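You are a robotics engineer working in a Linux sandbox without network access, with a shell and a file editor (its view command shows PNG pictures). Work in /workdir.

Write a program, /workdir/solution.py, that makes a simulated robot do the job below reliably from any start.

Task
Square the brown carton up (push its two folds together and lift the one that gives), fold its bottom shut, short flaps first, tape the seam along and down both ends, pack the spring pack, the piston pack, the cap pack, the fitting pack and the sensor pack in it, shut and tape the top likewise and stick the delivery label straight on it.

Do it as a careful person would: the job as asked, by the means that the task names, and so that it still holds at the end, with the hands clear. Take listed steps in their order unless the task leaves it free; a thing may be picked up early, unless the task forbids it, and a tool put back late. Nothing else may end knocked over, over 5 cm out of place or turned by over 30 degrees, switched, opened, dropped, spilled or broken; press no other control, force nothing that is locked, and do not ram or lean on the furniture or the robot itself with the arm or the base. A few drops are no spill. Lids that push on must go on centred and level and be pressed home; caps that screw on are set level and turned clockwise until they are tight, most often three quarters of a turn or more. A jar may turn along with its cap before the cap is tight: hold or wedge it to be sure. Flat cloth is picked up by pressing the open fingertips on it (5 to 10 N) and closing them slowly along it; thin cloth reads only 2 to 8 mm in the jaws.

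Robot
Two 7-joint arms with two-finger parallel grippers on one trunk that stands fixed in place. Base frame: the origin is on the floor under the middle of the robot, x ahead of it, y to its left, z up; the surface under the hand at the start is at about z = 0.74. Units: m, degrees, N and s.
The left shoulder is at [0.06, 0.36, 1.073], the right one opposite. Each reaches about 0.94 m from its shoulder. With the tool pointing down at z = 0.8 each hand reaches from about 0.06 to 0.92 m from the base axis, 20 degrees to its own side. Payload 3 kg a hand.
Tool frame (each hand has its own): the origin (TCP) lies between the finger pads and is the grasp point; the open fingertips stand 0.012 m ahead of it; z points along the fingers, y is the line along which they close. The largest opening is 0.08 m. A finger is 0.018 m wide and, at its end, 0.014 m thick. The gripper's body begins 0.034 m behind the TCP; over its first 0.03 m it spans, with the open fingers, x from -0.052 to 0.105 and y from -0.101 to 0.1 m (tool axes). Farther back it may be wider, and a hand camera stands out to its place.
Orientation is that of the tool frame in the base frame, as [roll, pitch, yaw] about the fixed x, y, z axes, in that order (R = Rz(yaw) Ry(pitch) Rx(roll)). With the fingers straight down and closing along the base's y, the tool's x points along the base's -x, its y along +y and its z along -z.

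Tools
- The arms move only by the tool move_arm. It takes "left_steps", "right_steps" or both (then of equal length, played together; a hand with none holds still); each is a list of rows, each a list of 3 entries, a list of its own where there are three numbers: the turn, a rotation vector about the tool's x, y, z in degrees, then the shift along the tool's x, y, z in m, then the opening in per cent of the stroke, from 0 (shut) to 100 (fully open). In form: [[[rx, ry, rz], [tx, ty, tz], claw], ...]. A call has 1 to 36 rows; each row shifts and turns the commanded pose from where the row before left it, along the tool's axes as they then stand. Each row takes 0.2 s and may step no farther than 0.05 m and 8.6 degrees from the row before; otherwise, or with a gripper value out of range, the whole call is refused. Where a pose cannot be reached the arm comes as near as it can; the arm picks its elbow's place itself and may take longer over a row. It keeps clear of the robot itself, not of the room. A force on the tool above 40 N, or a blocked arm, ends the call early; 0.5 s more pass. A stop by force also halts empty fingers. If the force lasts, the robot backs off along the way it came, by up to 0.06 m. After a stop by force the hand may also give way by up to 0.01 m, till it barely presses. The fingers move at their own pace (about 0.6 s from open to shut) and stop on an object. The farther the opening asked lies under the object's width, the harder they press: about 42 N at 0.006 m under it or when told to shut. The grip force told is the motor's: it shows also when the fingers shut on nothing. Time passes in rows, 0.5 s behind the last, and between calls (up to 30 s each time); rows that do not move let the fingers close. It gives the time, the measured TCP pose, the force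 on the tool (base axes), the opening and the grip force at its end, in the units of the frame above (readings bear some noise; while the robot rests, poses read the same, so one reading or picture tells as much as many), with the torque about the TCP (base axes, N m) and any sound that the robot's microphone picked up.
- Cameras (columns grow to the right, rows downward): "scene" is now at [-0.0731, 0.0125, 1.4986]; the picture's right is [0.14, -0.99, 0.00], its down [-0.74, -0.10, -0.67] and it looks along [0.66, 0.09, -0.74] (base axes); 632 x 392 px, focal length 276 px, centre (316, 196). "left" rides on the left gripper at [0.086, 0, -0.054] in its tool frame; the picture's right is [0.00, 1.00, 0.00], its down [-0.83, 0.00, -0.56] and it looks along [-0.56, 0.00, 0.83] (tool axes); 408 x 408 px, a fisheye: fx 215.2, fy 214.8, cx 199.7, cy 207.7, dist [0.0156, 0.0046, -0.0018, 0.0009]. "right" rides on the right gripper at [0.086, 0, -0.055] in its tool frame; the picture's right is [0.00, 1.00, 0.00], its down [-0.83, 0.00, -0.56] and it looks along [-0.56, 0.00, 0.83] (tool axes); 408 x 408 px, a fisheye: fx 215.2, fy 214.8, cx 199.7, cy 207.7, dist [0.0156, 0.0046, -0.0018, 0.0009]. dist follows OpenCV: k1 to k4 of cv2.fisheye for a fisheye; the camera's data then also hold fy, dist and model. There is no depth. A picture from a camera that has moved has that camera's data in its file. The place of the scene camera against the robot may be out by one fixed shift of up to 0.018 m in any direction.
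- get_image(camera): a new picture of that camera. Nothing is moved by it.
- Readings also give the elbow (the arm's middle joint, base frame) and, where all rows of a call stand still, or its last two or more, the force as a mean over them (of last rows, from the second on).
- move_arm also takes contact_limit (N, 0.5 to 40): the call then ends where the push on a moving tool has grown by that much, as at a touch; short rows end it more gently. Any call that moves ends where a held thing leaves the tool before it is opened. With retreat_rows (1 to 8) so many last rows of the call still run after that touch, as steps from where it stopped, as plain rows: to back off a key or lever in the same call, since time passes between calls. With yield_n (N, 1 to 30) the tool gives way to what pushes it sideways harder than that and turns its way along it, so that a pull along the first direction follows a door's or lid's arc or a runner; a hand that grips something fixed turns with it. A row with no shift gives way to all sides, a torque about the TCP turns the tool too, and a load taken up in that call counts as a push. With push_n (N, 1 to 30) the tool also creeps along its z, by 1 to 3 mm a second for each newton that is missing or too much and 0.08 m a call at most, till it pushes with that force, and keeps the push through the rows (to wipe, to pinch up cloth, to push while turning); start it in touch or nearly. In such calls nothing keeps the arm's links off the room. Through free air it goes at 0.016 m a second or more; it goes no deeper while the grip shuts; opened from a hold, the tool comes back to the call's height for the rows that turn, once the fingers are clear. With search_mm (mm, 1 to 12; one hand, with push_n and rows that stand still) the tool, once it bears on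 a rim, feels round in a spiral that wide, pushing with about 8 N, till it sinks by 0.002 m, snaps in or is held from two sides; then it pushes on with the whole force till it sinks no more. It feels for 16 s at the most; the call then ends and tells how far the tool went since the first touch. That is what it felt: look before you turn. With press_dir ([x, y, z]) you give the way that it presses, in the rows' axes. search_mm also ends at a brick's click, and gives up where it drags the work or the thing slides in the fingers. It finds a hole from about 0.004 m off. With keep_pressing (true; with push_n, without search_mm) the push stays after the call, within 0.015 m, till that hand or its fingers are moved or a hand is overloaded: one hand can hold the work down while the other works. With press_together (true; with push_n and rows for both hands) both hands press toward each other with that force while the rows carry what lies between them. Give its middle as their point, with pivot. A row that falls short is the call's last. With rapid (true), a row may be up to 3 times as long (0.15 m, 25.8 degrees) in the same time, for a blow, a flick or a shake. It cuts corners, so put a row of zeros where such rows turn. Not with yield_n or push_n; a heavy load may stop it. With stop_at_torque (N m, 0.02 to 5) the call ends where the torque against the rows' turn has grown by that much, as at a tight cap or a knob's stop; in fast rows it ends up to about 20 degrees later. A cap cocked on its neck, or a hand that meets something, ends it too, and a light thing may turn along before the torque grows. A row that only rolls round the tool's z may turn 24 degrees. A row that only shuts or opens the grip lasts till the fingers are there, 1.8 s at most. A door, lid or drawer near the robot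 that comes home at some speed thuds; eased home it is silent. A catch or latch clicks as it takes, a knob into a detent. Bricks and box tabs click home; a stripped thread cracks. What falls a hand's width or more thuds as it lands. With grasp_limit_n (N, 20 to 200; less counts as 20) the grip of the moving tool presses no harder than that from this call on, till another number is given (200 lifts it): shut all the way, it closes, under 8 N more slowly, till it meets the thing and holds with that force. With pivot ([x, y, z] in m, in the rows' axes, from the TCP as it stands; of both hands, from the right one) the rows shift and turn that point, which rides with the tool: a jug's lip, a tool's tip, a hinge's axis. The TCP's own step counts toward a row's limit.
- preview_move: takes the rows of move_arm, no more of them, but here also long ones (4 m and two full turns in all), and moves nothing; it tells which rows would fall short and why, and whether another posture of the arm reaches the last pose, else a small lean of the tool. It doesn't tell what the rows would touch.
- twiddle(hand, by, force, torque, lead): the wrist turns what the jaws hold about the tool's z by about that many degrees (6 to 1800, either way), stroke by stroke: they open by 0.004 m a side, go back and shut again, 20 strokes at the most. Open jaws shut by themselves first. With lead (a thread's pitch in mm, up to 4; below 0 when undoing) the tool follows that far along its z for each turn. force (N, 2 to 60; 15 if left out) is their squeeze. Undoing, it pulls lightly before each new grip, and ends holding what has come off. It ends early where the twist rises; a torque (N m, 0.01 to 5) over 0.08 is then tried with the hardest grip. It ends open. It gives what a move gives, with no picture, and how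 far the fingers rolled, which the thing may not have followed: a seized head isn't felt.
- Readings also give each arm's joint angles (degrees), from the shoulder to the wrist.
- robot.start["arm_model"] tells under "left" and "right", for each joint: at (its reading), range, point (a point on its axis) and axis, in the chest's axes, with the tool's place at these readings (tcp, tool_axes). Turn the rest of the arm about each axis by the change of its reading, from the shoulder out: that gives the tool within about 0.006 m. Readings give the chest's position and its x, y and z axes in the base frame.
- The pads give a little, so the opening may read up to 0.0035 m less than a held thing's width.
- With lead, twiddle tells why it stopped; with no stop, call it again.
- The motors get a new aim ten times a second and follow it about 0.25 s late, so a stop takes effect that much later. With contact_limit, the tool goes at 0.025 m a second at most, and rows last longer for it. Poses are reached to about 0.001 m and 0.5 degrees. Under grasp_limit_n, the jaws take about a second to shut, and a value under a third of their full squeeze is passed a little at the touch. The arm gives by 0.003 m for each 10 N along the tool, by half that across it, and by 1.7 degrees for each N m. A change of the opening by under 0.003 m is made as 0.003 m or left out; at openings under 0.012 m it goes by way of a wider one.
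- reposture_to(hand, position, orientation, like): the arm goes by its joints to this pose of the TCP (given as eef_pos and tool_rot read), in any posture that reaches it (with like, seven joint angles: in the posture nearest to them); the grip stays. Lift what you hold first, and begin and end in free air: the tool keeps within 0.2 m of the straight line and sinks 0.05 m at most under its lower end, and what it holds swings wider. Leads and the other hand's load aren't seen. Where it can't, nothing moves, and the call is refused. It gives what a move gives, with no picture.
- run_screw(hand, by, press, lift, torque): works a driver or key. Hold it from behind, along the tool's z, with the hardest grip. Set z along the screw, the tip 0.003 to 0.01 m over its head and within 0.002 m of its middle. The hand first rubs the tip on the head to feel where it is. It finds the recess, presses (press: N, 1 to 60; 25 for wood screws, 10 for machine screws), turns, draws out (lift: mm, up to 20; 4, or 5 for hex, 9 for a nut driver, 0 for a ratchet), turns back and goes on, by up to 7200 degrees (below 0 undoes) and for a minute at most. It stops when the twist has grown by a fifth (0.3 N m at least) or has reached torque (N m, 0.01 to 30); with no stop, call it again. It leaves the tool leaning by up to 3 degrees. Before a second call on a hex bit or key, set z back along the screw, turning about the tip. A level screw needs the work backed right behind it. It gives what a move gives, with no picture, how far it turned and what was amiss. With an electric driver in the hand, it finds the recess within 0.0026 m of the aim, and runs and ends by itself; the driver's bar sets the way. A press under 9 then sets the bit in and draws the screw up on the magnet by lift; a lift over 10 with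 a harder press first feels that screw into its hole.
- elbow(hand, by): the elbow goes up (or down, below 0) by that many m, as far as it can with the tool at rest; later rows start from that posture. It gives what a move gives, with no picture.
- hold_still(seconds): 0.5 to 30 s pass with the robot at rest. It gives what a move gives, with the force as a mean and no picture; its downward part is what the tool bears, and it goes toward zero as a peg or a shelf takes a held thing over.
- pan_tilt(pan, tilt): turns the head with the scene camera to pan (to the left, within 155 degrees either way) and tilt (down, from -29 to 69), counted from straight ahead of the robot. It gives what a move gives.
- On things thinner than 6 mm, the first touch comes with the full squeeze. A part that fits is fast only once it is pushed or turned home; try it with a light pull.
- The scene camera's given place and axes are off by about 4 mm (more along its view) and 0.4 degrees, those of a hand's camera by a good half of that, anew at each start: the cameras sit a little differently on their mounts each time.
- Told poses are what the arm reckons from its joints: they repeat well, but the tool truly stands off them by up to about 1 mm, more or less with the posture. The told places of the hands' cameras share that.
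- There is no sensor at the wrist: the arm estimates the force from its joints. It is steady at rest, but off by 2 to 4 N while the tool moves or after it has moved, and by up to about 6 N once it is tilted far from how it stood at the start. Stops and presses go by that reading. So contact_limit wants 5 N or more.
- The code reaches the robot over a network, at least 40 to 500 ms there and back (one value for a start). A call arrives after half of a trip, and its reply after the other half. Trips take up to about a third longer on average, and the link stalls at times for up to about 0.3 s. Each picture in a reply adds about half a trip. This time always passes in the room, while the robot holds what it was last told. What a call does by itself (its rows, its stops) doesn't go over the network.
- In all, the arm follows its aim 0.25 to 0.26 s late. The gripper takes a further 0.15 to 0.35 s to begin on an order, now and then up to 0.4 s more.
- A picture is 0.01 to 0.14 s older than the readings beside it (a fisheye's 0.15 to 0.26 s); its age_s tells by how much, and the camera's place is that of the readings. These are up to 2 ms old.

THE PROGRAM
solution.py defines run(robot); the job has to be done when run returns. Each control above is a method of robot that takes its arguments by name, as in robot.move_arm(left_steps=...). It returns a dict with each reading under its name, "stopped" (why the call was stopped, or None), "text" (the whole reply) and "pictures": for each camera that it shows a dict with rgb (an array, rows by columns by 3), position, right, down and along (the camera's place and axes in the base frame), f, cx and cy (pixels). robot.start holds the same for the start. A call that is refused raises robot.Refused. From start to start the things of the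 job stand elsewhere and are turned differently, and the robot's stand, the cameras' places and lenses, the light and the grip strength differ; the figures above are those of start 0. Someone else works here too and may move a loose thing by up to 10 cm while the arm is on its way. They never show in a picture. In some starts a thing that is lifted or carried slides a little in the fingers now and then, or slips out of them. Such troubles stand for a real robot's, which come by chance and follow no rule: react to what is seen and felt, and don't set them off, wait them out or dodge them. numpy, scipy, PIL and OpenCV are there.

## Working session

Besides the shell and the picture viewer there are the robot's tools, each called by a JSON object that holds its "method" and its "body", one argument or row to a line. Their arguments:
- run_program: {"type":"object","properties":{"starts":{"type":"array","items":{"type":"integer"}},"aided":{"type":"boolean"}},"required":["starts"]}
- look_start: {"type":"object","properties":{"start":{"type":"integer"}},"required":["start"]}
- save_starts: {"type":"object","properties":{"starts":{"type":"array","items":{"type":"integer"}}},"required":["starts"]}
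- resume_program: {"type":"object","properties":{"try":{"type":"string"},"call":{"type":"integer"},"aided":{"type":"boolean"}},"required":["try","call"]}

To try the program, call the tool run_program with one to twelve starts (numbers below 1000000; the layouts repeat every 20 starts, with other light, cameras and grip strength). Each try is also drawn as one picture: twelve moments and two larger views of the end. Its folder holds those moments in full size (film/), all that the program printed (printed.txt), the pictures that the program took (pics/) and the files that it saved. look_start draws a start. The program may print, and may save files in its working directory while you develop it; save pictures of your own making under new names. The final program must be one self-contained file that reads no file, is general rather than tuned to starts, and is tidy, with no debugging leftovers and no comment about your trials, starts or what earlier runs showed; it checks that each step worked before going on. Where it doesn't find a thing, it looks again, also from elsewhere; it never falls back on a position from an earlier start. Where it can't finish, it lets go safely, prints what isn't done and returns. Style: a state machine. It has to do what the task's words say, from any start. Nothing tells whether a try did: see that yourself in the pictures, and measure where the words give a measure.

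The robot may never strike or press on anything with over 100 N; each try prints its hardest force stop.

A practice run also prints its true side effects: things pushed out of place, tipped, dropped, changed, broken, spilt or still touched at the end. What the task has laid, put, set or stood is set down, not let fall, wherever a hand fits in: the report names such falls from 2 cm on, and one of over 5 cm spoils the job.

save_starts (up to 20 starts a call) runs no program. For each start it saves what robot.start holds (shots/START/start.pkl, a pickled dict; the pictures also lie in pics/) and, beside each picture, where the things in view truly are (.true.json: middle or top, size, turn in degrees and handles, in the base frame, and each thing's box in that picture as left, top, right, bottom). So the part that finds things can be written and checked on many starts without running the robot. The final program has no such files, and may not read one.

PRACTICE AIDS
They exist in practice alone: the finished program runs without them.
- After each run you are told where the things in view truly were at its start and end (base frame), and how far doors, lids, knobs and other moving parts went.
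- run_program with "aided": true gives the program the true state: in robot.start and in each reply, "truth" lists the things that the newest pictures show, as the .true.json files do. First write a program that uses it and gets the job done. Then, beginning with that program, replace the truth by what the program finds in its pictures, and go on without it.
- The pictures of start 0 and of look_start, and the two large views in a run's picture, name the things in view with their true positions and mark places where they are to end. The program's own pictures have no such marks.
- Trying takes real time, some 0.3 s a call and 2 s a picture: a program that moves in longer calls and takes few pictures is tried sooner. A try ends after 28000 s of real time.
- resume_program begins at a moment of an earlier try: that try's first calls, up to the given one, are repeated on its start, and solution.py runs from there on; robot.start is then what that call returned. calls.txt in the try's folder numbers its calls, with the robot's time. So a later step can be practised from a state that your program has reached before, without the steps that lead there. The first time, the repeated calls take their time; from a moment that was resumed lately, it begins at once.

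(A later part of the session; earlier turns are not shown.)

```bash
cd /workdir; cat dev/base0.py dev/common0.py dev/geo.py dev/tv.py /tmp/t1.py
```

```text
import math, pickle
import numpy as np
import cv2
from scipy.spatial.transform import Rotation as Rot, Slerp

def V(*a): return np.array(a, float)
def unit(v): v=np.asarray(v,float); return v/np.linalg.norm(v)
def rot(axis, deg): return Rot.from_rotvec(unit(axis)*math.radians(deg)).as_matrix()
X,Y,Z=np.eye(3)
DOWN=np.diag([-1.,1,-1])
def frame(z, x):
    z=unit(z); x=unit(np.asarray(x,float)-z*np.dot(x,z)); return np.column_stack([x,np.cross(z,x),z])
CAM_AT=V(0.086,0,-0.054); CAM_TILT=rot(Y,-34.25)
def cam_pose(eye, target, xdir):
    Rc=frame(np.asarray(target)-eye, xdir)
    R=Rc@CAM_TILT.T
    return np.asarray(eye)-R@CAM_AT, R

class Bot:
    def __init__(s, robot):
        s.r=robot; s.last=robot.start; s.cmd={}
        for h in ('left','right'): s.cmd[h]=list(s.pose(h))+[s.last[h+'_opening']]
        s.n=0
    def pose(s,h):
        return np.array(s.last[h+'_eef_pos']), Rot.from_euler('xyz',s.last[h+'_tool_rot'],degrees=True).as_matrix()
    def force(s,h): return np.array(s.last[h+'_ft_force'])
    def show(s,tag=''):
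        L=s.last
        print(tag,'t=%.1f'%L['time_s'],'stop=',L.get('stopped'))
        for h in ('left','right'):
            print('   ',h,L[h+'_eef_pos'],L[h+'_tool_rot'],'F',L[h+'_ft_force'],'T',L[h+'_torque'],'o',L[h+'_opening'],L[h+'_gripper_force'],L[h+'_joint angles'])
    def go(s, left=None, right=None, step=0.04, turn=7., soft=False, **kw):
        # each: list of (p,R,opening)
        ways={h:w for h,w in (('left',left),('right',right)) if w is not None}
        ways={h:(w if isinstance(w,list) else [w]) for h,w in ways.items()}
        n=max(len(w) for w in ways.values())
        rows={h:[] for h in ways}
        cur={h:list(s.cmd[h]) for h in ways}
        for i in range(n):
            tgt={}
            k=1
            for h,w in ways.items():
                t=list(w[min(i,len(w)-1)])+[None]*2
                t=[cur[h][j] if t[j] is None else t[j] for j in range(3)]
                tgt[h]=t
                k=max(k,math.ceil(np.linalg.norm(t[0]-cur[h][0])/step),math.ceil(np.degrees(Rot.from_matrix(cur[h][1].T@t[1]).magnitude())/turn))
            for h in ways:
                p,R,o=cur[h]; rv=Rot.from_matrix(R.T@tgt[h][1]).as_rotvec()/k; d=(tgt[h][0]-p)/k
                for j in range(k):
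                    rows[h].append([np.degrees(rv).tolist(),(R.T@d).tolist(),float(np.clip(tgt[h][2]/0.08*100,0,100))])
                    R=R@Rot.from_rotvec(rv).as_matrix()
                cur[h]=tgt[h]
        N=len(next(iter(rows.values())))
        for a in range(0,N,36):
            s.last=s.r.move_arm(**{h+'_steps':rows[h][a:a+36] for h in rows},**kw)
            if s.last['stopped']: break
        for h in ways:
            s.cmd[h]=cur[h]
            pm,Rm=s.pose(h); ep=np.linalg.norm(pm-cur[h][0]); er=np.degrees(Rot.from_matrix(Rm.T@cur[h][1]).magnitude())
            if (ep>0.012 or er>5) and not s.last['stopped']: print('OFF',h,round(ep,4),round(er,1),s.last['text'][:400].replace(chr(10),' | '))
            if s.last['stopped'] or kw.get('push_n') or kw.get('yield_n'): s.cmd[h]=list(s.pose(h))+[cur[h][2]]
        if s.last['stopped'] and not ('contact_limit' in kw or soft):
            s.show('STOP'); s.angles('STOP'); s.look('scene','sstop'); raise RuntimeError(s.last['stopped'])
        return s.last['stopped']
    def grip(s,h,o,**kw):
        s.cmd[h][2]=o
        for i in range(3):
            s.last=s.r.move_arm(**{h+'_steps':[[[0,0,0],[0,0,0],o/0.08*100]]*3},**kw)
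            w=s.last[h+'_opening']
            if abs(w-o)<0.002 or s.last[h+'_gripper_force']>12: break
        print('grip',h,i,w,s.last[h+'_gripper_force'])
        return w
    def pic(s,cam,name=None):
        r=s.r.get_image(camera=cam)
        p=r['pictures'][cam]
        if name:
            pickle.dump(dict(p,truth=r.get('truth')),open(name+'.pkl','wb'))
        return p
    def truth(s,name):
        for t in s.last.get('truth') or []:
            if t['name']==name: return t
    def angles(s,tag=''):
        out=[]
        for t in s.last.get('truth') or []:
            if 'now' in t and (abs(t['now'])<0.5 or t['name'].endswith('back wall')): pass
            elif 'now' in t: out.append('%s=%g'%(t['name'][13:].replace(' flap','').replace('bottom','B').replace('top','T').replace(' ','_'),t['now']))
            elif t['name']=='brown carton': out.append('C=%s yaw %g tilt %g'%(t['centre'],t['yaw'],t['tilt']))
        print(tag,'t=%.1f'%s.last['time_s'],(s.last.get('stopped') or '')[:60],'FL',s.last['left_ft_force'],'FR',s.last['right_ft_force'],' '.join(sorted(out)))
    def wait(s,t): s.last=s.r.hold_still(seconds=t)
    def look(s,cam,name=None):
        r=s.r.get_image(camera=cam); s.last=dict(s.last,truth=r.get('truth'))
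        p=r['pictures'][cam]
        if name: pickle.dump(dict(p,truth=r.get('truth')),open(name+'.pkl','wb'))
        return p
def tip(p,R,o=None): return (np.asarray(p)-0.012*R[:,2],R,o)
import builtins,time
_log=open('log.txt','w')
def print(*a):
    builtins.print(*a,file=_log); _log.flush()
def sd(t): return math.sin(math.radians(t))
def cd(t): return math.cos(math.radians(t))
def up(w,d): return (w[0]+d,)+tuple(w[1:])
def yawR(deg): return rot(Z,deg)@DOWN
ROLLER=V(-0.1795,-0.034,-0.002)
def gun(c,t,lam):
    u=-Z*cd(lam)-t*sd(lam); v=-t*cd(lam)+Z*sd(lam); R=np.column_stack([-u,v,np.cross(-u,v)])
    return (c-R@ROLLER,R)
def ft(b,h,tag=''):
    L=b.last; print(tag,'t=%.1f'%L['time_s'],(L.get('stopped') or '')[:50],h[0],'p',L[h+'_eef_pos'],'F',L[h+'_ft_force'],'T',L[h+'_torque'],'o',L[h+'_opening'], L['text'][L['text'].find('sound'):][:80] if 'sound' in L['text'] else '')
def repost(b,h,p,R,like):
    b.last=b.r.reposture_to(hand=h,position=list(map(float,p)),orientation=Rot.from_matrix(R).as_euler('xyz',degrees=True).tolist(),like=list(map(float,like)))
    b.cmd[h]=[np.array(p),R,b.cmd[h][2]]
def run(robot):
    import traceback
    t0=time.time()
    try: main(robot)
    except Exception: print(traceback.format_exc())
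    print('real',time.time()-t0)
def turn(w,o,M):
    return (o+M@(w[0]-o),M@w[1])+tuple(w[2:])
def T(b,n):
    return b.truth('brown carton'+(' '+n if n else ''))
def allang(b,tag):
    out=[]
    for t in b.last.get('truth') or []:
        if 'now' in t and (abs(t['now'])<0.6 or t['name'].endswith('back wall')): pass
        elif 'now' in t: out.append('%s=%g'%(t['name'][13:].replace(' flap','').replace('bottom','B').replace('top','T').replace(' ','_'),t['now']))
        elif t['name']=='brown carton': out.append('C=%s yaw %g tilt %g'%(t['centre'],t['yaw'],t['tilt']))
    print(tag,'t=%.1f'%b.last['time_s'],'FL',b.last['left_ft_force'],'FR',b.last['right_ft_force'],' '.join(sorted(out)))
def carton(b):
    for t in b.last['truth']:
        if 'carton' in t['name']: print('  ',t['name'][13:],t.get('centre'),t.get('now'),t.get('pivot'),t.get('axis'),t.get('yaw'),t.get('tilt'))
TZ=0.74
def short_pose(hinge,i,k,th,r=0.053,lean=25,o=0.08,off=0.0):
    z=-Z*cd(lean)+i*sd(lean); R=frame(z,k); s=np.sign(R[:,1]@i)
    P=hinge+r*(i*sd(th)+Z*cd(th))+(0.0105+off)*(-i*cd(th)+Z*sd(th))
    return (P-R@V(0,s*(o/2+0.007),0.0055),R,o)
def flat_pose(hinge,i,th,r=0.055,lean=20,o=0.08,off=0.0):
    R=frame(-Z*cd(lean)+i*sd(lean),-i); n=-i*cd(th)+Z*sd(th)
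    P=hinge+r*(i*sd(th)+Z*cd(th))+(0.0035+off+0.009*abs(R[:,0]@n))*n
    return (P-0.0125*R[:,2],R,o)
def long_pose(hinge,i,th,r=0.055,lean=20,o=0.08,off=0.0):
    if th>=-lean: return flat_pose(hinge,i,th,r,lean,o,off)
    R=frame(-Z*cd(lean)+i*sd(lean),-i); n=-i*cd(th)+Z*sd(th)
    E=hinge+0.08*(i*sd(th)+Z*cd(th))+0.0035*n
    return (E+(0.009+off)*R[:,0]+(0.08-r-0.0125)*R[:,2],R,o)
def gun2(c,t,lam,droop=18):
    p,R=gun(c,t,lam); return (p,R@rot(Y,-droop))
import pickle,glob,json,time,sys
exec(open('/workdir/src/00_base.py').read()+open('/workdir/src/10_vision.py').read())
def hand_pose(p,o):
    Rc=np.column_stack([-np.array(p['down']),p['right'],p['along']]); R=Rc@turn(Y,34.25)
    return Pose(np.array(p['position'])-R@vec(0.0858,0,-0.0546),R,o)
def truth_of(k):
    T={}
    for f in glob.glob(f'/workdir/shots/{k%20}/pics/*.true.json'):
        d=json.load(open(f)); d=d if isinstance(d,list) else d.get('things',d)
        for t in d: T[t['name']]=t
    return T
def shot(k):
    s=pickle.load(open(f'/workdir/shots/{k}/start.pkl','rb'))
    return [View(s['pictures'][h],hand_pose(s['pictures'][h],.08)) for h in HANDS]
def draw(view,models,gain=1.4):
    im=cv2.resize(np.clip(view.picture['rgb']*gain*(0.6+0.4*view.free[...,None]),0,255).astype(np.uint8),None,fx=2,fy=2,interpolation=cv2.INTER_CUBIC)
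    for faces in models:
        for o in view.project(np.concatenate([faces[:,:,None],edge_points(faces,6)],2)).reshape(len(faces),-1,2):
            cv2.polylines(im,[np.round((o*2+0.5)*16).astype(np.int32)],True,(0,255,255),1,cv2.LINE_AA,4)
    return im
def save(ims,cols,f='/workdir/v/a.png',s=1):
    ims=list(ims)
    while len(ims)%cols: ims.append(0*ims[0])
    im=np.vstack([np.hstack(ims[i:i+cols]) for i in range(0,len(ims),cols)])
    cv2.imwrite(f,cv2.resize(im,None,fx=s,fy=s,interpolation=cv2.INTER_AREA)[...,::-1])
def err(s,t,dy=0,per=180,off=0):
    if s is None: return 'NONE'
    if t is None: return '?'
    c=vec(*t['centre'])+off*heading(t['yaw'])
    return '%.0f,%.0f,%.0f'%((s.x-c[0])*1e3,(s.y-c[1])*1e3,wrap(s.yaw-t['yaw']-dy,per))
exec(open('/workdir/dev/tv.py').read())
sets=[(k,shot(k)) for k in range(20)]
for d in sorted(glob.glob('/workdir/runs/052*')):
    ps=[pickle.load(open(d+'/a_%s.pkl'%h,'rb')) for h in 'lr']; sets.append((int(d[-2:]),[View(p,hand_pose(p,.08)) for p in ps]))
ims=[]
for k,vs in sets:
    t0=time.time(); T=truth_of(k)
    for v in vs: v.balance(v.table_cast())
    area=table_area(vs); leaf=find_leaflet(vs,area); flat=find_flat(vs); gun=find_gun(vs); fe=find_feeder(vs)
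    lab=fe and find_label(vs,Spot(*fe.point(LABEL_OFFSET)[:2],fe.yaw),FEEDER[2])
    out=[k,'edge %.3f'%GROUND_X[area[:,160].argmax()],leaf and np.round(leaf,3),'flat',err(flat,T.get('brown carton'),90,off=.08),'gun',gun and np.round(gun,3),'fe',err(fe,T.get('label feeder'),90),err(lab,T.get('delivery label'),90)]
    M=[f for f in (flat and flat_block(flat).faces(),gun and gun_faces(gun),fe and feeder_block(fe).faces(),lab and label_block(lab,.075).faces()) if f is not None]
    for v in vs:
        if fe: v.hide(feeder_block(fe).faces())
        if lab: v.hide(label_block(lab,.075).faces())
        if gun: [v.hide(b.faces()) for b in gun_blocks(gun)]
    allowed=area*(GROUND_X[:,None]<(leaf[0] if leaf else 2))
    for p in sorted(PACKS,key=lambda p:p.colour==WHITE):
        s=find_pack(vs,p,allowed); out+=[p.name[:3],err(s,T[p.name])]
        if s: M.append(p.block(s).faces()); [v.hide(M[-1]) for v in vs]
    print(*out,'%.1fs'%(time.time()-t0)); ims.append([draw(v,M) for v in vs])
save(sum([ims[i] for i in (1,20,22)],[]),3,s=.8)
```

```bash
cd /workdir; for n in 5 7 8 9 11 12; do echo "#### ex$n"; cat dev/ex$n.py; done
```

```text
#### ex5
a=V(cd(-84),sd(-84),0); bb=np.cross(Z,a)
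RR=frame(-Z,-a)
def corner(c,t): return c+a*(0.12+0.16*cd(t)+0.0035*sd(t))+Z*(0.007+0.16*sd(t))
def nest(c,t,da=0,g=0.002,ro=10,o=0.06):
    y=-a*cd(ro)+Z*sd(ro); z=-Z*cd(ro)-a*sd(ro); R=np.column_stack([np.cross(y,z),y,z])
    d=o*sd(ro)-g
    s=max(-max(d-0.0035*(1+cd(t)),0)*sd(ro)/cd(ro),-d*cd(t)/sd(t)) if t<125 else 0.006
    E=corner(c,t)+a*(s-da)-Z*d
    return (E-R@V(0,-o/2,0.0125),R,o)
def left(c,t):
    e=c-a*(0.12+0.001+0.0035*sd(t)+max(0,0.036-0.055*cd(t)/max(sd(t),0.01)))+0.0015*Z
    return (e-RR@V(-0.009,0,0.012),RR,0.045)
RO=frame(-Z,a)
def side(c,t,da=0,dz=0.009): return (corner(c,t)-a*da-dz*Z-RO@V(-0.009,0,0.012),RO,0.045)
def main(robot):
    b=Bot(robot)
    c=V(0.562,-0.138,0.74)
    b.go(left=up(left(c,2),0.12*Z-0.005*a),right=up(side(c,2,-0.006),0.1*Z)); b.look('scene')
    b.go(left=up(left(c,2),-0.005*a),right=side(c,2,-0.006),step=0.02); allang(b,'down')
    for t,d in ((2,0.015),(2,0.026),(2.5,0.026),(3,0.026),(4,0.026),(6,0.026),(10,0.022),(20,0.014),(30,0.008),(45,0.005),(30,0),(15,0),(10,-0.01)):
        b.go(right=side(c,t,d),left=left(c,2),step=0.008); allang(b,'squeeze %g %g'%(t,d))
    b.go(right=[up(side(c,10,-0.02),0.08*Z),up(nest(c,10,-0.02),0.08*Z),nest(c,10,-0.02,0.012,15),nest(c,10,0,0.012,15)]); allang(b,'nest')
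    for t0_,t1 in ((10,30),(30,50),(50,60),(60,70),(70,80),(80,90)):
        ts=np.arange(t0_+2,t1+1,2)
        b.go(right=[nest(c,t,0.005,np.interp(t,[10,40,80,90],[0.012,0.004,0.002,-0.004]),15) for t in ts],left=[left(c,t) for t in ts]); allang(b,'lift %d'%t1)
    b.look('scene','s0')
    b.go(left=up(left(c,90),-0.03*a)); allang(b,'left off')
    b.go(left=up(left(c,90),-0.2*a+0.25*Z))
    cc=lambda t: c+a*np.interp(t,[120,170],[0,0.16])
    for t0_,t1 in ((90,105),(105,120),(120,135),(135,150),(150,165),(165,174)):
        ts=np.arange(t0_+3,t1+1,3)
        b.go(right=[nest(cc(t),t,0.002,np.interp(t,[90,120],[-0.004,-0.002]),np.interp(t,[110,150],[15,4]),np.interp(t,[120,150],[0.06,0.06])) for t in ts]); allang(b,'over %d'%t1)
        if t1 in (135,174): b.look('scene','s%d'%t1)
    cc=lambda t: c+a*np.interp(t,[120,170],[0.06,0.16])
    for t0_,t1 in ((174,150),(150,135),(135,120),(120,105),(105,90)):
        ts=np.arange(t0_-3,t1-1,-3)
        b.go(right=[nest(cc(t),t,-0.01,0.0,4) for t in ts]); allang(b,'back %d'%t1)
    b.go(right=up(nest(cc(90),90,-0.01,0,4),0.1*Z+0.1*a)); b.look('scene','s2'); allang(b,'released')
#### ex7
def carton(b):
    for t in b.last['truth']:
        if 'carton' in t['name']: print('  ',t['name'][13:],t.get('centre'),t.get('now'),t.get('pivot'),t.get('axis'),t.get('yaw'),t.get('tilt'))
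def main(robot):
    b=Bot(robot)
    c=V(0.566,-0.161,0.74); a=V(cd(-84),sd(-84),0); f=np.cross(Z,a); t=74.2
    s=a*cd(t)+Z*sd(t)
    B=c+0.16*s+0.00525*Z           # middle of the back wall
    P=B-f*(0.1305-0.022)
    R=frame(f,-a)
    b.go(right=[(V(0.55,-0.3,1.1),DOWN),(V(0.5,-0.6,1.1),DOWN)],left=[(V(0.55,0.15,1.08),yawR(-84)),(V(0.5,-0.1,1.08),yawR(-84),0.04)])
    b.go(left=[(P-0.05*f+0.1*Z,frame(f-Z,-a)),(P-0.05*f,R)]); b.show('before'); b.look('scene','s0')
    b.go(left=(P,R),step=0.02); allang(b,'in')
    b.grip('left',0,grasp_limit_n=60); allang(b,'grip')
    W=[]
    for th in (0,15,30,45,60,75,90):
        z=0.74+0.24*sd(th)+0.16*cd(th)+0.04
        W.append((V(np.interp(th,[0,90],[P[0],0.62]),np.interp(th,[0,90],[P[1],-0.13]),z),rot(-a,th)@R))
    b.go(left=W[:2],step=0.02); b.look('scene','s1'); allang(b,'lifted')
    b.go(left=W[2:],step=0.03); allang(b,'hanging'); b.wait(1); b.show('hang')
    R2=frame(-Z,-X); C=V(0.62,-0.13,0)
    P2=C+0.08*sd(t)*Y+0.00175*Y-0.08*cd(t)*(-X)*1+Z*(0.74+0.261-0.022)
    b.go(left=(P2+0.03*Z,R2)); allang(b,'yawed')
    b.go(left=(P2,R2),step=0.006); allang(b,'down'); b.show()
    b.grip('left',0.04)
    b.go(left=(P2+0.06*Z,R2)); b.go(left=(P2+0.06*Z+0.2*Y,R2)); b.look('scene','s2'); allang(b,'free'); carton(b)
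#### ex8
def main(robot):
    b=Bot(robot); b.cmd['left'][2]=0
    b.look('scene')
    C=V(0.618,-0.131,0.922)
    def pinch(s,t,th,o=None,r=0.060):
        H=C+s*0.08*(X*cd(t)+Y*sd(t))-(s<0)*0.065*X; d=Z*cd(th)-s*Y*sd(th); n=s*Y*cd(th)+Z*sd(th)
        return (H+r*d+0.00175*n,frame(-d,-X),o)
    b.go(right=[up(pinch(-1,74,0,0.04),0.07*Z-0.1*Y),up(pinch(-1,74,0,0.04),0.06*Z)]); b.show()
    b.go(right=pinch(-1,74,0),step=0.02); allang(b,'in')
    b.grip('right',0,grasp_limit_n=60)
    def TT(): print('      T',b.last['left_torque'],b.last['right_torque'])
    b.go(left=pinch(1,90,0),right=pinch(-1,90,0),step=0.01); allang(b,'square'); TT()
    for th in (-10,-20,-40,-60,-80,-90,-75,-60,-45):
        ts=np.linspace(b.__dict__.get('th',0),th,5)[1:]; b.th=th
        b.go(left=[pinch(1,90,t) for t in ts],right=[pinch(-1,90,t) for t in ts]); allang(b,'splay %d'%th); TT()
        if th==-90: b.look('scene','s0'); b.show()
    b.go(left=[pinch(1,90,-45,0.03)]*3,right=[pinch(-1,90,-45,0.03)]*3); allang(b,'open')
    b.go(left=pinch(1,90,-45,0.03,0.16),right=pinch(-1,90,-45,0.03,0.16)); b.look('scene','s1'); allang(b,'free'); carton(b)
#### ex9
def main(robot):
    b=Bot(robot)
    C=V(0.617,-0.131,0.918)
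    def both(th,off=0.0,**k):
        return dict(left=flat_pose(C-0.12*X,X,th,off=off,**k),right=flat_pose(C+0.12*X,-X,th,off=off,**k))
    def sweep(t0,t1,**k):
        W=[both(t,r=np.interp(t,[70,100],[0.055,0.04]),**k) for t in np.linspace(t0,t1,2+int(abs(t1-t0)/8))]
        b.go(left=[w['left'] for w in W],right=[w['right'] for w in W],step=0.012); allang(b,'fold %d'%t1)
    G=both(0,0.012)
    b.go(left=[(V(0.5,0.12,1.1),DOWN,0.08),up(G['left'],0.08*Z)],right=[(V(0.65,-0.4,1.1),yawR(60),0.08),(V(0.7,-0.3,1.1),yawR(150),0.08),up(G['right'],0.08*Z)])
    b.go(**G,step=0.02); b.look('scene','s0'); allang(b,'beside'); b.show()
    sweep(0,20); sweep(20,45); sweep(45,70); sweep(70,90); b.show()
    sweep(90,30); sweep(30,90)
    for i in range(3): b.wait(6); allang(b,'hold')
    sweep(90,30); b.wait(5); b.look('scene'); allang(b,'rest')
    sweep(30,100); b.look('scene','s1'); sweep(100,30)
    G=both(30)
    b.go(left=[up(G['left'],0.1*Z),(V(0.5,0.15,1.1),yawR(-45))],right=[up(G['right'],0.1*Z),(V(0.65,-0.4,1.1),yawR(90))]); b.look('scene','s9'); allang(b,'free')
#### ex11
def main(robot):
    b=Bot(robot)
    C=V(0.6125,-0.133,0.922); a=V(cd(4),sd(4),0); w=V(-sd(4),cd(4),0)
    RH=frame(-Z*cd(45)+w*sd(45),w)
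    def H(dz,back=0.0): return (C-0.022*w+dz*Z-RH@V(-0.019,0,-0.034)-back*RH[:,2],RH,0.0)
    def F(th,off=0.0,r=0.048): return long_pose(C+0.08*w-0.045*a,-w,th,r=r,lean=50,off=off)
    def G(th,off=0.0,r=0.048): return long_pose(C-0.08*w+0.045*a,w,th,r=r,lean=50,off=off)
    b.go(right=[(V(0.6,-0.35,1.12),yawR(0),0.0),(V(0.6,-0.25,1.12),yawR(-60)),H(0.12)],left=[(V(0.55,0.2,1.05),yawR(-80)),up(F(-46,0.03),0.03*w+0.04*Z),F(-46,0.02)])
    b.go(right=H(0.07)); b.look('scene','s0'); allang(b,'above')
    for dz in (0.05,0.04,0.03,0.02,0.01,0.004,0.0):
        b.go(right=H(dz),step=0.006); allang(b,'H %g'%dz)
    b.look('scene','s1'); b.show()
    t0=-46
    for t in (-10,10,25,40,55):
        b.go(left=[F(x) for x in np.linspace(t0,t,5)[1:]],step=0.012); allang(b,'F %d'%t); t0=t
    b.look('scene','s2')
    b.go(right=H(0.0,0.09),step=0.02); allang(b,'H out')
    for t in (70,85,90):
        b.go(left=[F(x) for x in np.linspace(t0,t,3)[1:]],step=0.012); allang(b,'F %d'%t); t0=t
    b.look('scene','s3')
    # right long flap, camera up
    def G(th,off=0.0,r=0.05):
        n=-w*cd(th)+Z*sd(th); R=frame(-Z*cd(50)+w*sd(50),w)
        P=C-0.08*w+0.045*a+r*(w*sd(th)+Z*cd(th))+(0.0035+off+0.009*abs(R[:,0]@n))*n
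        return (P-0.0125*R[:,2],R,0.08)
    b.go(right=[up(H(0.0,0.09),-0.12*w+0.02*Z),up(G(-46,0.03),-0.05*w+0.03*Z),G(-46,0.02)]); b.look('scene','s4'); allang(b,'G beside')
    t0=-46
    for t in (-10,25,55,75,90):
        b.go(right=[G(x) for x in np.linspace(t0,t,5)[1:]],step=0.012); allang(b,'G %d'%t); t0=t
    b.look('scene','s5'); b.show()
    b.go(left=[F(x) for x in (80,70,60,50,40)]+[F(30,0.02),up(F(30,0.02),0.1*w+0.05*Z)],right=[G(x) for x in (80,70,60,50,40)]+[G(30,0.02),up(G(30,0.02),-0.1*w+0.05*Z)],step=0.02)
    b.look('scene','s6'); allang(b,'free'); carton(b)
#### ex12
def main(robot):
    b=Bot(robot)
    C=V(0.6145,-0.140,0.9255); a=V(cd(5.6),sd(5.6),0); w=V(-sd(5.6),cd(5.6),0)
    RL=frame(-Z*cd(25)+a*sd(25),-a)
    def K(dz,o,s=-0.085): return (C+s*a+dz*Z-RL@V(0.009,0,0.0125),RL,o)
    u=V(cd(5),sd(5),0); g=V(0.644,-0.528,0.767)-0.037*u-0.016*np.cross(Z,u); R=frame(-Z,-u)
    b.go(left=[(V(0.52,0.05,1.1),yawR(-40),0.08),K(0.10,0.08)],right=[(V(0.62,-0.42,1.05),yawR(-30),0.05),(g+0.15*Z,R,0.05)])
    b.go(right=[(g+0.03*Z,R),(g,R)]); b.grip('right',0,grasp_limit_n=200); ft(b,'right','gripped')
    b.go(right=(g+0.02*Z,R),step=0.005); b.go(right=(g+0.3*Z,R)); ft(b,'right','lifted')
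    b.look('scene')
    for dz,o in ((0.055,0.08),(0.04,0.07),(0.025,0.06),(0.012,0.055),(0.004,0.055),(0,0.055),(-0.003,0.055)):
        b.go(left=K(dz,o),step=0.008); allang(b,'K %g'%dz)
    b.look('scene','s0'); b.look('left','s1')
    c=C+0.15*a-0.055*Z
    b.go(right=[gun(c-0.25*w+0.1*Z,-a,10),gun(c+0.1*Z,-a,10),gun(c,-a,10)]); b.show(); b.look('scene','s2'); allang(b,'ready'); print(b.truth('red tape gun'))
    b.look('left','s3')
```

```bash
cd /workdir; for n in 13 14 15 16 17 18 19 21; do echo "#### ex$n"; cat dev/ex$n.py; done
```

```text
#### ex13
def main(robot):
    b=Bot(robot); b.cmd['right'][2]=0; b.cmd['left'][2]=0.055
    C=V(0.6145,-0.1405,0.9255); a=V(cd(5.6),sd(5.6),0); w=V(-sd(5.6),cd(5.6),0)
    RL=frame(-Z*cd(25)+a*sd(25),-a)
    def K(dz,o,s=-0.085): return (C+s*a+dz*Z-RL@V(0.009,0,0.0125),RL,o)
    b.go(left=K(-0.008,0.055),step=0.004)
    c=C+0.15*a-0.055*Z
    p,R=b.cmd['right'][:2]
    b.go(right=[(p-0.08*Z,R),gun2(V(0.66,-0.38,0.88),-a,5),gun2(c-0.15*w+0.01*a,-a,5),gun2(c,-a,5)]); b.look('scene'); allang(b,'ready'); print(b.truth('red tape gun'))
    def G(s,dz,lam): return gun2(C+s*a+dz*Z,-a,lam)
    for s in (0.135,0.130,0.125):
        b.go(right=G(s,-0.055,5),step=0.004); ft(b,'right','wall %g'%s)
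    print(b.truth('red tape gun'))
    for dz in (-0.04,-0.02,-0.005):
        b.go(right=G(0.125,dz,5),step=0.006); ft(b,'right','up %g'%dz)
    for s,dz in ((0.122,0.004),(0.117,0.008),(0.10,0.007),(0.08,0.007),(0.05,0.007)):
        b.go(right=G(s,dz,8),step=0.006); ft(b,'right','top %g'%s)
    b.look('scene','s0'); allang(b,'top'); print(b.truth('red tape gun'))
    b.go(left=[K(0.03,0.055),up(K(0.08,0.055),-0.03*a+0.1*w)]); allang(b,'left off')
    b.go(left=cam_pose(C+0.2*w+0.06*Z+0.02*a,C+0.08*a,w+Z)); b.look('left','s1'); b.look('scene','s2'); allang(b,'looked'); b.show()
    print([t for t in b.last['truth'] if 'tape' in t['name']])
#### ex14
def main(robot):
    b=Bot(robot); b.cmd['right'][2]=0; b.cmd['left'][2]=0.08
    C=V(0.6145,-0.1405,0.9255); a=V(cd(5.6),sd(5.6),0); w=V(-sd(5.6),cd(5.6),0)
    def G(s,dz,lam): return gun2(C+s*a+dz*Z,-a,lam)
    b.cmd['right'][:2]=G(0.05,0.007,8)
    def F(off): return long_pose(C+0.08*w+0.02*a-0.0035*Z,-w,90,r=0.025,lean=35,off=off)
    p,R=b.cmd['left'][:2]
    b.go(left=[(p+0.08*w+0.1*Z,R),(p+0.08*w+0.15*Z,DOWN),(p+0.06*w+0.15*Z,yawR(-70)),up(F(0.04),0.05*w),F(0.01)])
    b.go(left=F(-0.007),step=0.005); allang(b,'held')
    for s,dz,lam in ((-0.05,0.007,10),(-0.10,0.007,20),(-0.120,0.007,30),(-0.126,0.004,35),(-0.129,-0.003,40),(-0.129,-0.015,48),(-0.129,-0.035,48),(-0.129,-0.055,48),(-0.129,-0.07,48)):
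        b.go(right=G(s,dz,lam),step=0.008,turn=3); ft(b,'right','go %g %g'%(s,dz))
    b.look('scene','s0'); allang(b,'down'); b.show()
    for lam in (42,36,30,24):
        b.go(right=G(-0.129,-0.07,lam),turn=3); ft(b,'right','tilt %g'%lam)
    b.look('scene','s1'); allang(b,'tilted'); print(b.truth('red tape gun'))
    for s in (-0.14,-0.16,-0.19):
        b.go(right=G(s,-0.07,24),step=0.008); ft(b,'right','off %g'%s)
    b.look('scene','s2'); allang(b,'off')
    b.go(right=gun2(V(0.55,-0.38,0.92),-a,10),step=0.02); ft(b,'right','away'); b.look('scene','s3'); allang(b,'away')
    b.go(left=up(F(0.05),0.1*w)); b.wait(2); b.look('scene','s4'); allang(b,'free')
#### ex15
def main(robot):
    b=Bot(robot); b.cmd['right'][2]=0; b.cmd['left'][2]=0.08
    C=V(0.6145,-0.1405,0.9255); a=V(cd(5.6),sd(5.6),0); w=V(-sd(5.6),cd(5.6),0)
    def G(s,dz,lam): return gun2(C+s*a+dz*Z,-a,lam)
    b.cmd['right'][:2]=G(-0.10,0.007,20)
    def F(off): return long_pose(C+0.08*w+0.02*a-0.0035*Z,-w,90,r=0.025,lean=35,off=off)
    b.cmd['left'][:2]=F(-0.007)[:2]
    C=C+0.063*a
    b.go(left=F(-0.009),right=G(-0.10,0.007,20),step=0.008); C=C-0.003*a; b.go(left=F(-0.011)); b.look('scene'); allang(b,'dragged'); print(b.truth('brown carton left wall'),C-0.1218*a)
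    for s,dz,lam in ((-0.123,0.007,20),(-0.144,0.008,40),(-0.144,-0.012,82)):
        b.go(right=G(s,dz,lam),step=0.008,turn=5); ft(b,'right','go %g %g'%(s,dz))
    s=-0.132
    for dz in (-0.012,-0.03,-0.05):
        b.go(right=G(s,dz,82),step=0.004); ft(b,'right','down %g'%dz)
    b.look('scene','s0'); allang(b,'down'); print(b.truth('red tape gun'))
    b.go(right=[G(-0.145,-0.05,82),up(G(-0.145,-0.05,82),-0.055*w)],step=0.01); ft(b,'right','side'); b.look('scene','s1')
    b.go(right=[G(-0.145,-0.05,82),G(-0.143,-0.055,30)],step=0.01); ft(b,'right','tilt')
    b.go(right=G(-0.136,-0.055,30),step=0.003); ft(b,'right','blade')
    b.go(right=[G(-0.15,-0.055,30),up(G(-0.15,-0.055,30),-0.055*w)],step=0.01); ft(b,'right','side'); b.look('scene','s2')
    b.go(right=[up(G(-0.17,-0.055,30),-0.15*w),up(G(-0.1,-0.055,10),-0.25*w)],step=0.02); ft(b,'right','side'); b.look('scene','s3'); allang(b,'side')
#### ex16
def main(robot):
    b=Bot(robot); b.cmd['right'][2]=0; b.cmd['left'][2]=0.08
    C=V(0.6145,-0.1405,0.9255); a=V(cd(5.6),sd(5.6),0); w=V(-sd(5.6),cd(5.6),0)
    def G(s,dz,lam): return gun2(C+s*a+dz*Z,-a,lam)
    b.cmd['right'][:2]=G(0.05,0.007,8)
    b.go(left=cam_pose(C+0.2*w+0.05*Z+0.02*a,C+0.02*a,w+Z)); b.look('left','s0')
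    b.go(right=G(0.05,0.035,8),step=0.006); ft(b,'right','lift'); b.look('left','s1'); allang(b,'lift')
    b.go(right=G(0.05,0.007,8),step=0.006); ft(b,'right','down')
    b.go(right=[G(0.045,0.0095,8),G(0.0,0.0095,8)],step=0.006); ft(b,'right','2.5mm')
    b.go(right=G(0.0,0.035,8),step=0.006); ft(b,'right','lift'); b.look('left','s2'); allang(b,'lift')
    b.go(right=G(0.0,0.0095,8),step=0.006); ft(b,'right','down')
    b.go(right=[G(-0.005,0.011,8),G(-0.05,0.011,8)],step=0.006); ft(b,'right','1mm')
    b.go(right=G(-0.05,0.035,8),step=0.006); ft(b,'right','lift'); b.look('left','s3'); allang(b,'lift')
    b.go(right=G(-0.05,0.06,8),step=0.006); ft(b,'right','lift'); b.look('left','s4'); allang(b,'lift')
    b.go(right=G(-0.05,0.06,-15),step=0.006); ft(b,'right','tilt'); b.look('left','s5'); allang(b,'lift')
    b.go(right=G(-0.05,0.06,-35),step=0.006); ft(b,'right','tilt'); b.look('left','s6'); allang(b,'lift')
    b.go(right=G(-0.08,0.08,-35),step=0.006); ft(b,'right','pull'); b.look('left','s7'); allang(b,'lift')
#### ex17
def flip_pose(C,w,a,side,phi,gap,beta=None,o=0.08):
    if beta is None: beta=np.interp(phi,[-180,-90,-30,0],[-8,0,0,10])
    R=frame(-side*w,Z*cd(phi)+a*sd(phi))@rot(Y,-beta)
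    reach=0.0125*abs(R[:,2]@w)+0.009*abs(R[:,0]@w)
    return (C+side*w*(0.0835+gap+reach),R,o)
def st(b,tag,name=None):
    if name: b.look('scene',name)
    L=b.last
    t=T(b,'back wall') or T(b,'left wall') or T(b,'right wall') or {}
    print(tag,'t=%.1f'%L['time_s'],'L',L['left_eef_pos'],L['left_ft_force'],'R',L['right_eef_pos'],L['right_ft_force'],t.get('name','')[13:],t.get('centre'),t.get('axis'))
def main(robot):
    b=Bot(robot); b.look('scene')
    C=V(0.675,-0.135,0.865); a=V(cd(5.4),sd(5.4),0); w=np.cross(Z,a)
    def both(C,phi,gap,beta=None): return dict(left=flip_pose(C,w,a,1,phi,gap,beta),right=flip_pose(C,w,a,-1,phi,gap,beta))
    g=-0.009
    b.go(**both(C,-180,0.015)); b.go(**both(C,-180,g),step=0.01); st(b,'squeeze')
    C2=V(0.62,-0.15,0.95)
    b.go(**both(C+0.03*Z,-180,g),step=0.01); st(b,'lift1'); b.go(**both(C2,-180,g),step=0.02); st(b,'lift','s0')
    p0=-180
    for i,p1 in enumerate((-150,-120,-90,-45,0)):
        W=[both(C2,ph,g) for ph in np.linspace(p0,p1,2+(p1-p0)//6)[1:]]; p0=p1
        b.go(left=[x['left'] for x in W],right=[x['right'] for x in W]); st(b,'roll %d'%p1,'s%d'%(i+1))
    C3=V(0.62,-0.15,0.85)
    b.go(**both(C3,0,g),step=0.02); st(b,'low')
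    for be in (15,20,25,30):
        b.go(**both(C3,0,g,be)); st(b,'beta %d'%be)
    C3[2]=0.80
    b.go(**both(C3,0,g,30),step=0.01); st(b,'down','s6'); b.show()
    b.go(**both(C3,0,0.03,30),step=0.01); b.go(**both(C3+0.2*Z,0,0.1,30)); b.look('scene','s7'); allang(b,'free'); carton(b)
#### ex18
def main(robot):
    b=Bot(robot); b.cmd['left'][2]=b.cmd['right'][2]=0.08
    a=V(cd(5.5),sd(5.5),0); w=np.cross(Z,a); C=V(0.6195,-0.152,0.844)
    (pl,Rl),(pr,Rr)=b.pose('left'),b.pose('right')
    b.go(left=[(pl+0.05*w+0.01*Z,Rl),(pl+0.08*w+0.2*Z,Rl)],right=[(pr-0.05*w+0.01*Z,Rr),(pr-0.08*w+0.2*Z,Rr)])
    def pinch(s,th,o=None,r=0.060,C=C):
        H=C+s*0.08*w+s*0.034*a; d=Z*cd(th)-s*w*sd(th); n=s*w*cd(th)+Z*sd(th)
        return (H+r*d+0.00175*n,frame(-d,-a),o)
    b.go(left=[up(pinch(1,0,0.04),0.07*Z+0.1*w),up(pinch(1,0,0.04),0.06*Z)],right=[up(pinch(-1,0,0.04),0.07*Z-0.1*w),up(pinch(-1,0,0.04),0.06*Z)]); b.look('scene'); b.show()
    b.go(left=pinch(1,0),right=pinch(-1,0),step=0.02); allang(b,'in')
    b.go(left=[pinch(1,0,0)]*4,right=[pinch(-1,0,0)]*4,grasp_limit_n=60); allang(b,'grip'); b.show()
    def both(ths,lift): return dict(left=[pinch(1,t,C=C+l*Z) for t,l in zip(ths,lift)],right=[pinch(-1,t,C=C+l*Z) for t,l in zip(ths,lift)])
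    ts=np.arange(-5,-91,-5); b.go(**both(ts,np.interp(-ts,[30,80],[0,0.08]))); b.look('scene','s0'); allang(b,'splayed'); b.show()
    ts=np.arange(-85,-44,5); b.go(**both(ts,np.interp(-ts,[50,85],[0.0,0.08]))); allang(b,'back')
    b.go(left=[pinch(1,-45,0.03)]*4,right=[pinch(-1,-45,0.03)]*4); allang(b,'open')
    b.go(left=pinch(1,-45,0.03,0.16),right=pinch(-1,-45,0.03,0.16))
    b.go(left=(V(0.55,0.2,1.02),DOWN,0.08),right=(V(0.55,-0.45,1.05),DOWN,0.08)); b.look('scene','s1'); allang(b,'free'); carton(b)
#### ex19
PACKS=[('spring pack',0.045,0.032),('piston pack',0.05,0.03),('cap pack',0.046,0.042),('fitting pack',0.042,0.03),('sensor pack',0.04,0.036)]
def main(robot):
    b=Bot(robot)
    a=V(cd(5.5),sd(5.5),0); w=np.cross(Z,a); C=V(0.619,-0.151,0.0); be=22
    def put(s,gam,floor,wd,h,lat=-0.015,o=0.0):
        R=rot(w,-gam)@frame(-Z*cd(be)-w*sd(be),-w)
        return (C+s*a+lat*w+Z*(floor+0.004+(h-0.003)*cd(gam)+wd/2*abs(sd(gam))),R,o)
    plans=[[(-0.031,-28,0.80),(-0.031,-28,0.76),(-0.042,-28,0.747)],
           [(0,0,0.80),(0.01,0,0.785),(0.01,0,0.747),(-0.029,-18,0.747)],
           [(0,0,0.80),(0.015,0,0.785),(0.015,0,0.744)],
           [(0,0,0.82),(0.015,0,0.80),(0.015,0,0.786)],
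           [(-0.017,-15,0.83),(-0.027,-15,0.815),(-0.027,-15,0.777)]]
    for k,((n,wd,h),plan) in enumerate(zip(PACKS,plans)):
      for attempt in range(3):
        b.go(left=(V(0.55,0.16,1.02),DOWN,0.08)); b.look('left'); t=b.truth(n); print(n,t['centre'],t['yaw'],t['tilt'])
        x,y,_=t['centre']; e=V(cd(t['yaw']),sd(t['yaw']),0); e=e if e@V(-1,-0.3,0)>0 else -e
        R=frame(-Z*cd(be)+e*sd(be),e); p=V(x,y,0.74+h-0.003); ex=0
        if n=='sensor pack': R=frame(-Z*cd(8)+e*sd(8),e); ex=0.025*sd(14)
        if n=='cap pack': R=frame(-Z,e); p[2]=0.785; ex=0.045*sd(22)+0.003
        b.go(left=[(V(x,y,1.0),R,0.08),(p+0.04*Z,R)]); b.go(left=(p,R),step=0.015)
        b.grip('left',0,grasp_limit_n=25)
        W=[put(q[0],q[1],q[2]+ex,wd,h) for q in plan]
        if b.go(left=[(p+0.03*Z,R),(V(x,y,0.98),R),(W[0][0]*V(1,1,0)+0.98*Z,W[0][1]),W[0]],soft=True): print('LOST',b.last['stopped']); continue
        b.go(left=W[1:],step=0.01); ft(b,'left',n+' down'); print('    ',b.last['left_joint angles'])
        b.grip('left',wd+0.01)
        b.go(left=[up(W[-1][:2],0.02*Z),up(W[0][:2],0.02*Z),(W[0][0]*V(1,1,0)+1.02*Z,W[0][1])],step=0.025)
        break
    b.go(left=cam_pose(C+V(0,0,1.05)+0.02*w,C+0.75*Z,w*0.3-a)); b.look('left','s5')
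    for t in b.last['truth']:
        if t['name'].endswith('pack'): d=V(*t['centre'])-C; print(t['name'],round(d@a,3),round(d@w,3),t['centre'][2],t['yaw'],t['tilt'],t['foot_top_z'])
    print(b.truth('brown carton inside'))
    L=V(0.75,0.157,0.815)
    b.go(left=[(V(0.55,0.16,1.02),DOWN,0.08),cam_pose(L+V(-0.17,0.0,0.12),L,-X)]); b.look('left','s6')
    b.go(left=cam_pose(L+V(-0.05,0.17,0.04),L-0.04*X,Y-Z)); b.look('left','s7'); print(b.truth('delivery label'),b.truth('label feeder'))
    b.go(left=(V(0.55,0.2,1.05),DOWN,0.08)); b.look('scene','s8')
#### ex21
def lab(b,tag): t=b.truth('delivery label'); print(tag,'t=%.1f'%b.last['time_s'],b.last['stopped'],b.last['left_eef_pos'],b.last['left_ft_force'],b.last['left_opening'],t and (t['centre'],t['yaw'],t['tilt'],t['foot_top_z']))
def main(robot):
    b=Bot(robot)
    f=V(cd(-12),sd(-12),0); l=np.cross(Z,f); E=V(0.787,0.12,0.815)-0.059*f; al=50
    R=frame(f*cd(al)-Z*sd(al),l); n=f*sd(al)+Z*cd(al)
    def low(dx,dz,o): return (E+dx*f+dz*Z+o/2*n-0.0125*R[:,2],R,o)
    def see(name):
        b.look('left',name+'l'); b.look('right',name+'r')
    b.go(left=[up(low(-0.04,-0.01,0.04),-0.04*R[:,2]+0.08*Z),low(-0.04,-0.01,0.04)],right=[(V(0.6,-0.2,1.0),yawR(60)),cam_pose(E-0.17*l+0.07*Z,E+0.0*X,-l-Z)]); see('s0'); lab(b,'before'); b.show()
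    b.go(left=low(-0.006,-0.012,0.04),step=0.01); lab(b,'under')
    b.go(left=low(-0.006,0.001,0.04),step=0.005); see('s1'); lab(b,'lifted')
    b.go(left=[low(-0.006,0.001,o) for o in (0.03,0.02,0.01,0.0,0.0,0.0,0.0,0.0)],grasp_limit_n=20); see('s2'); lab(b,'shut')
    for i,(dx,dz) in enumerate(((-0.012,0.012),(-0.03,0.035),(-0.06,0.07),(-0.1,0.11))):
        b.go(left=low(dx,dz,0),step=0.008); see('s%d'%(3+i)); lab(b,'pull')
```

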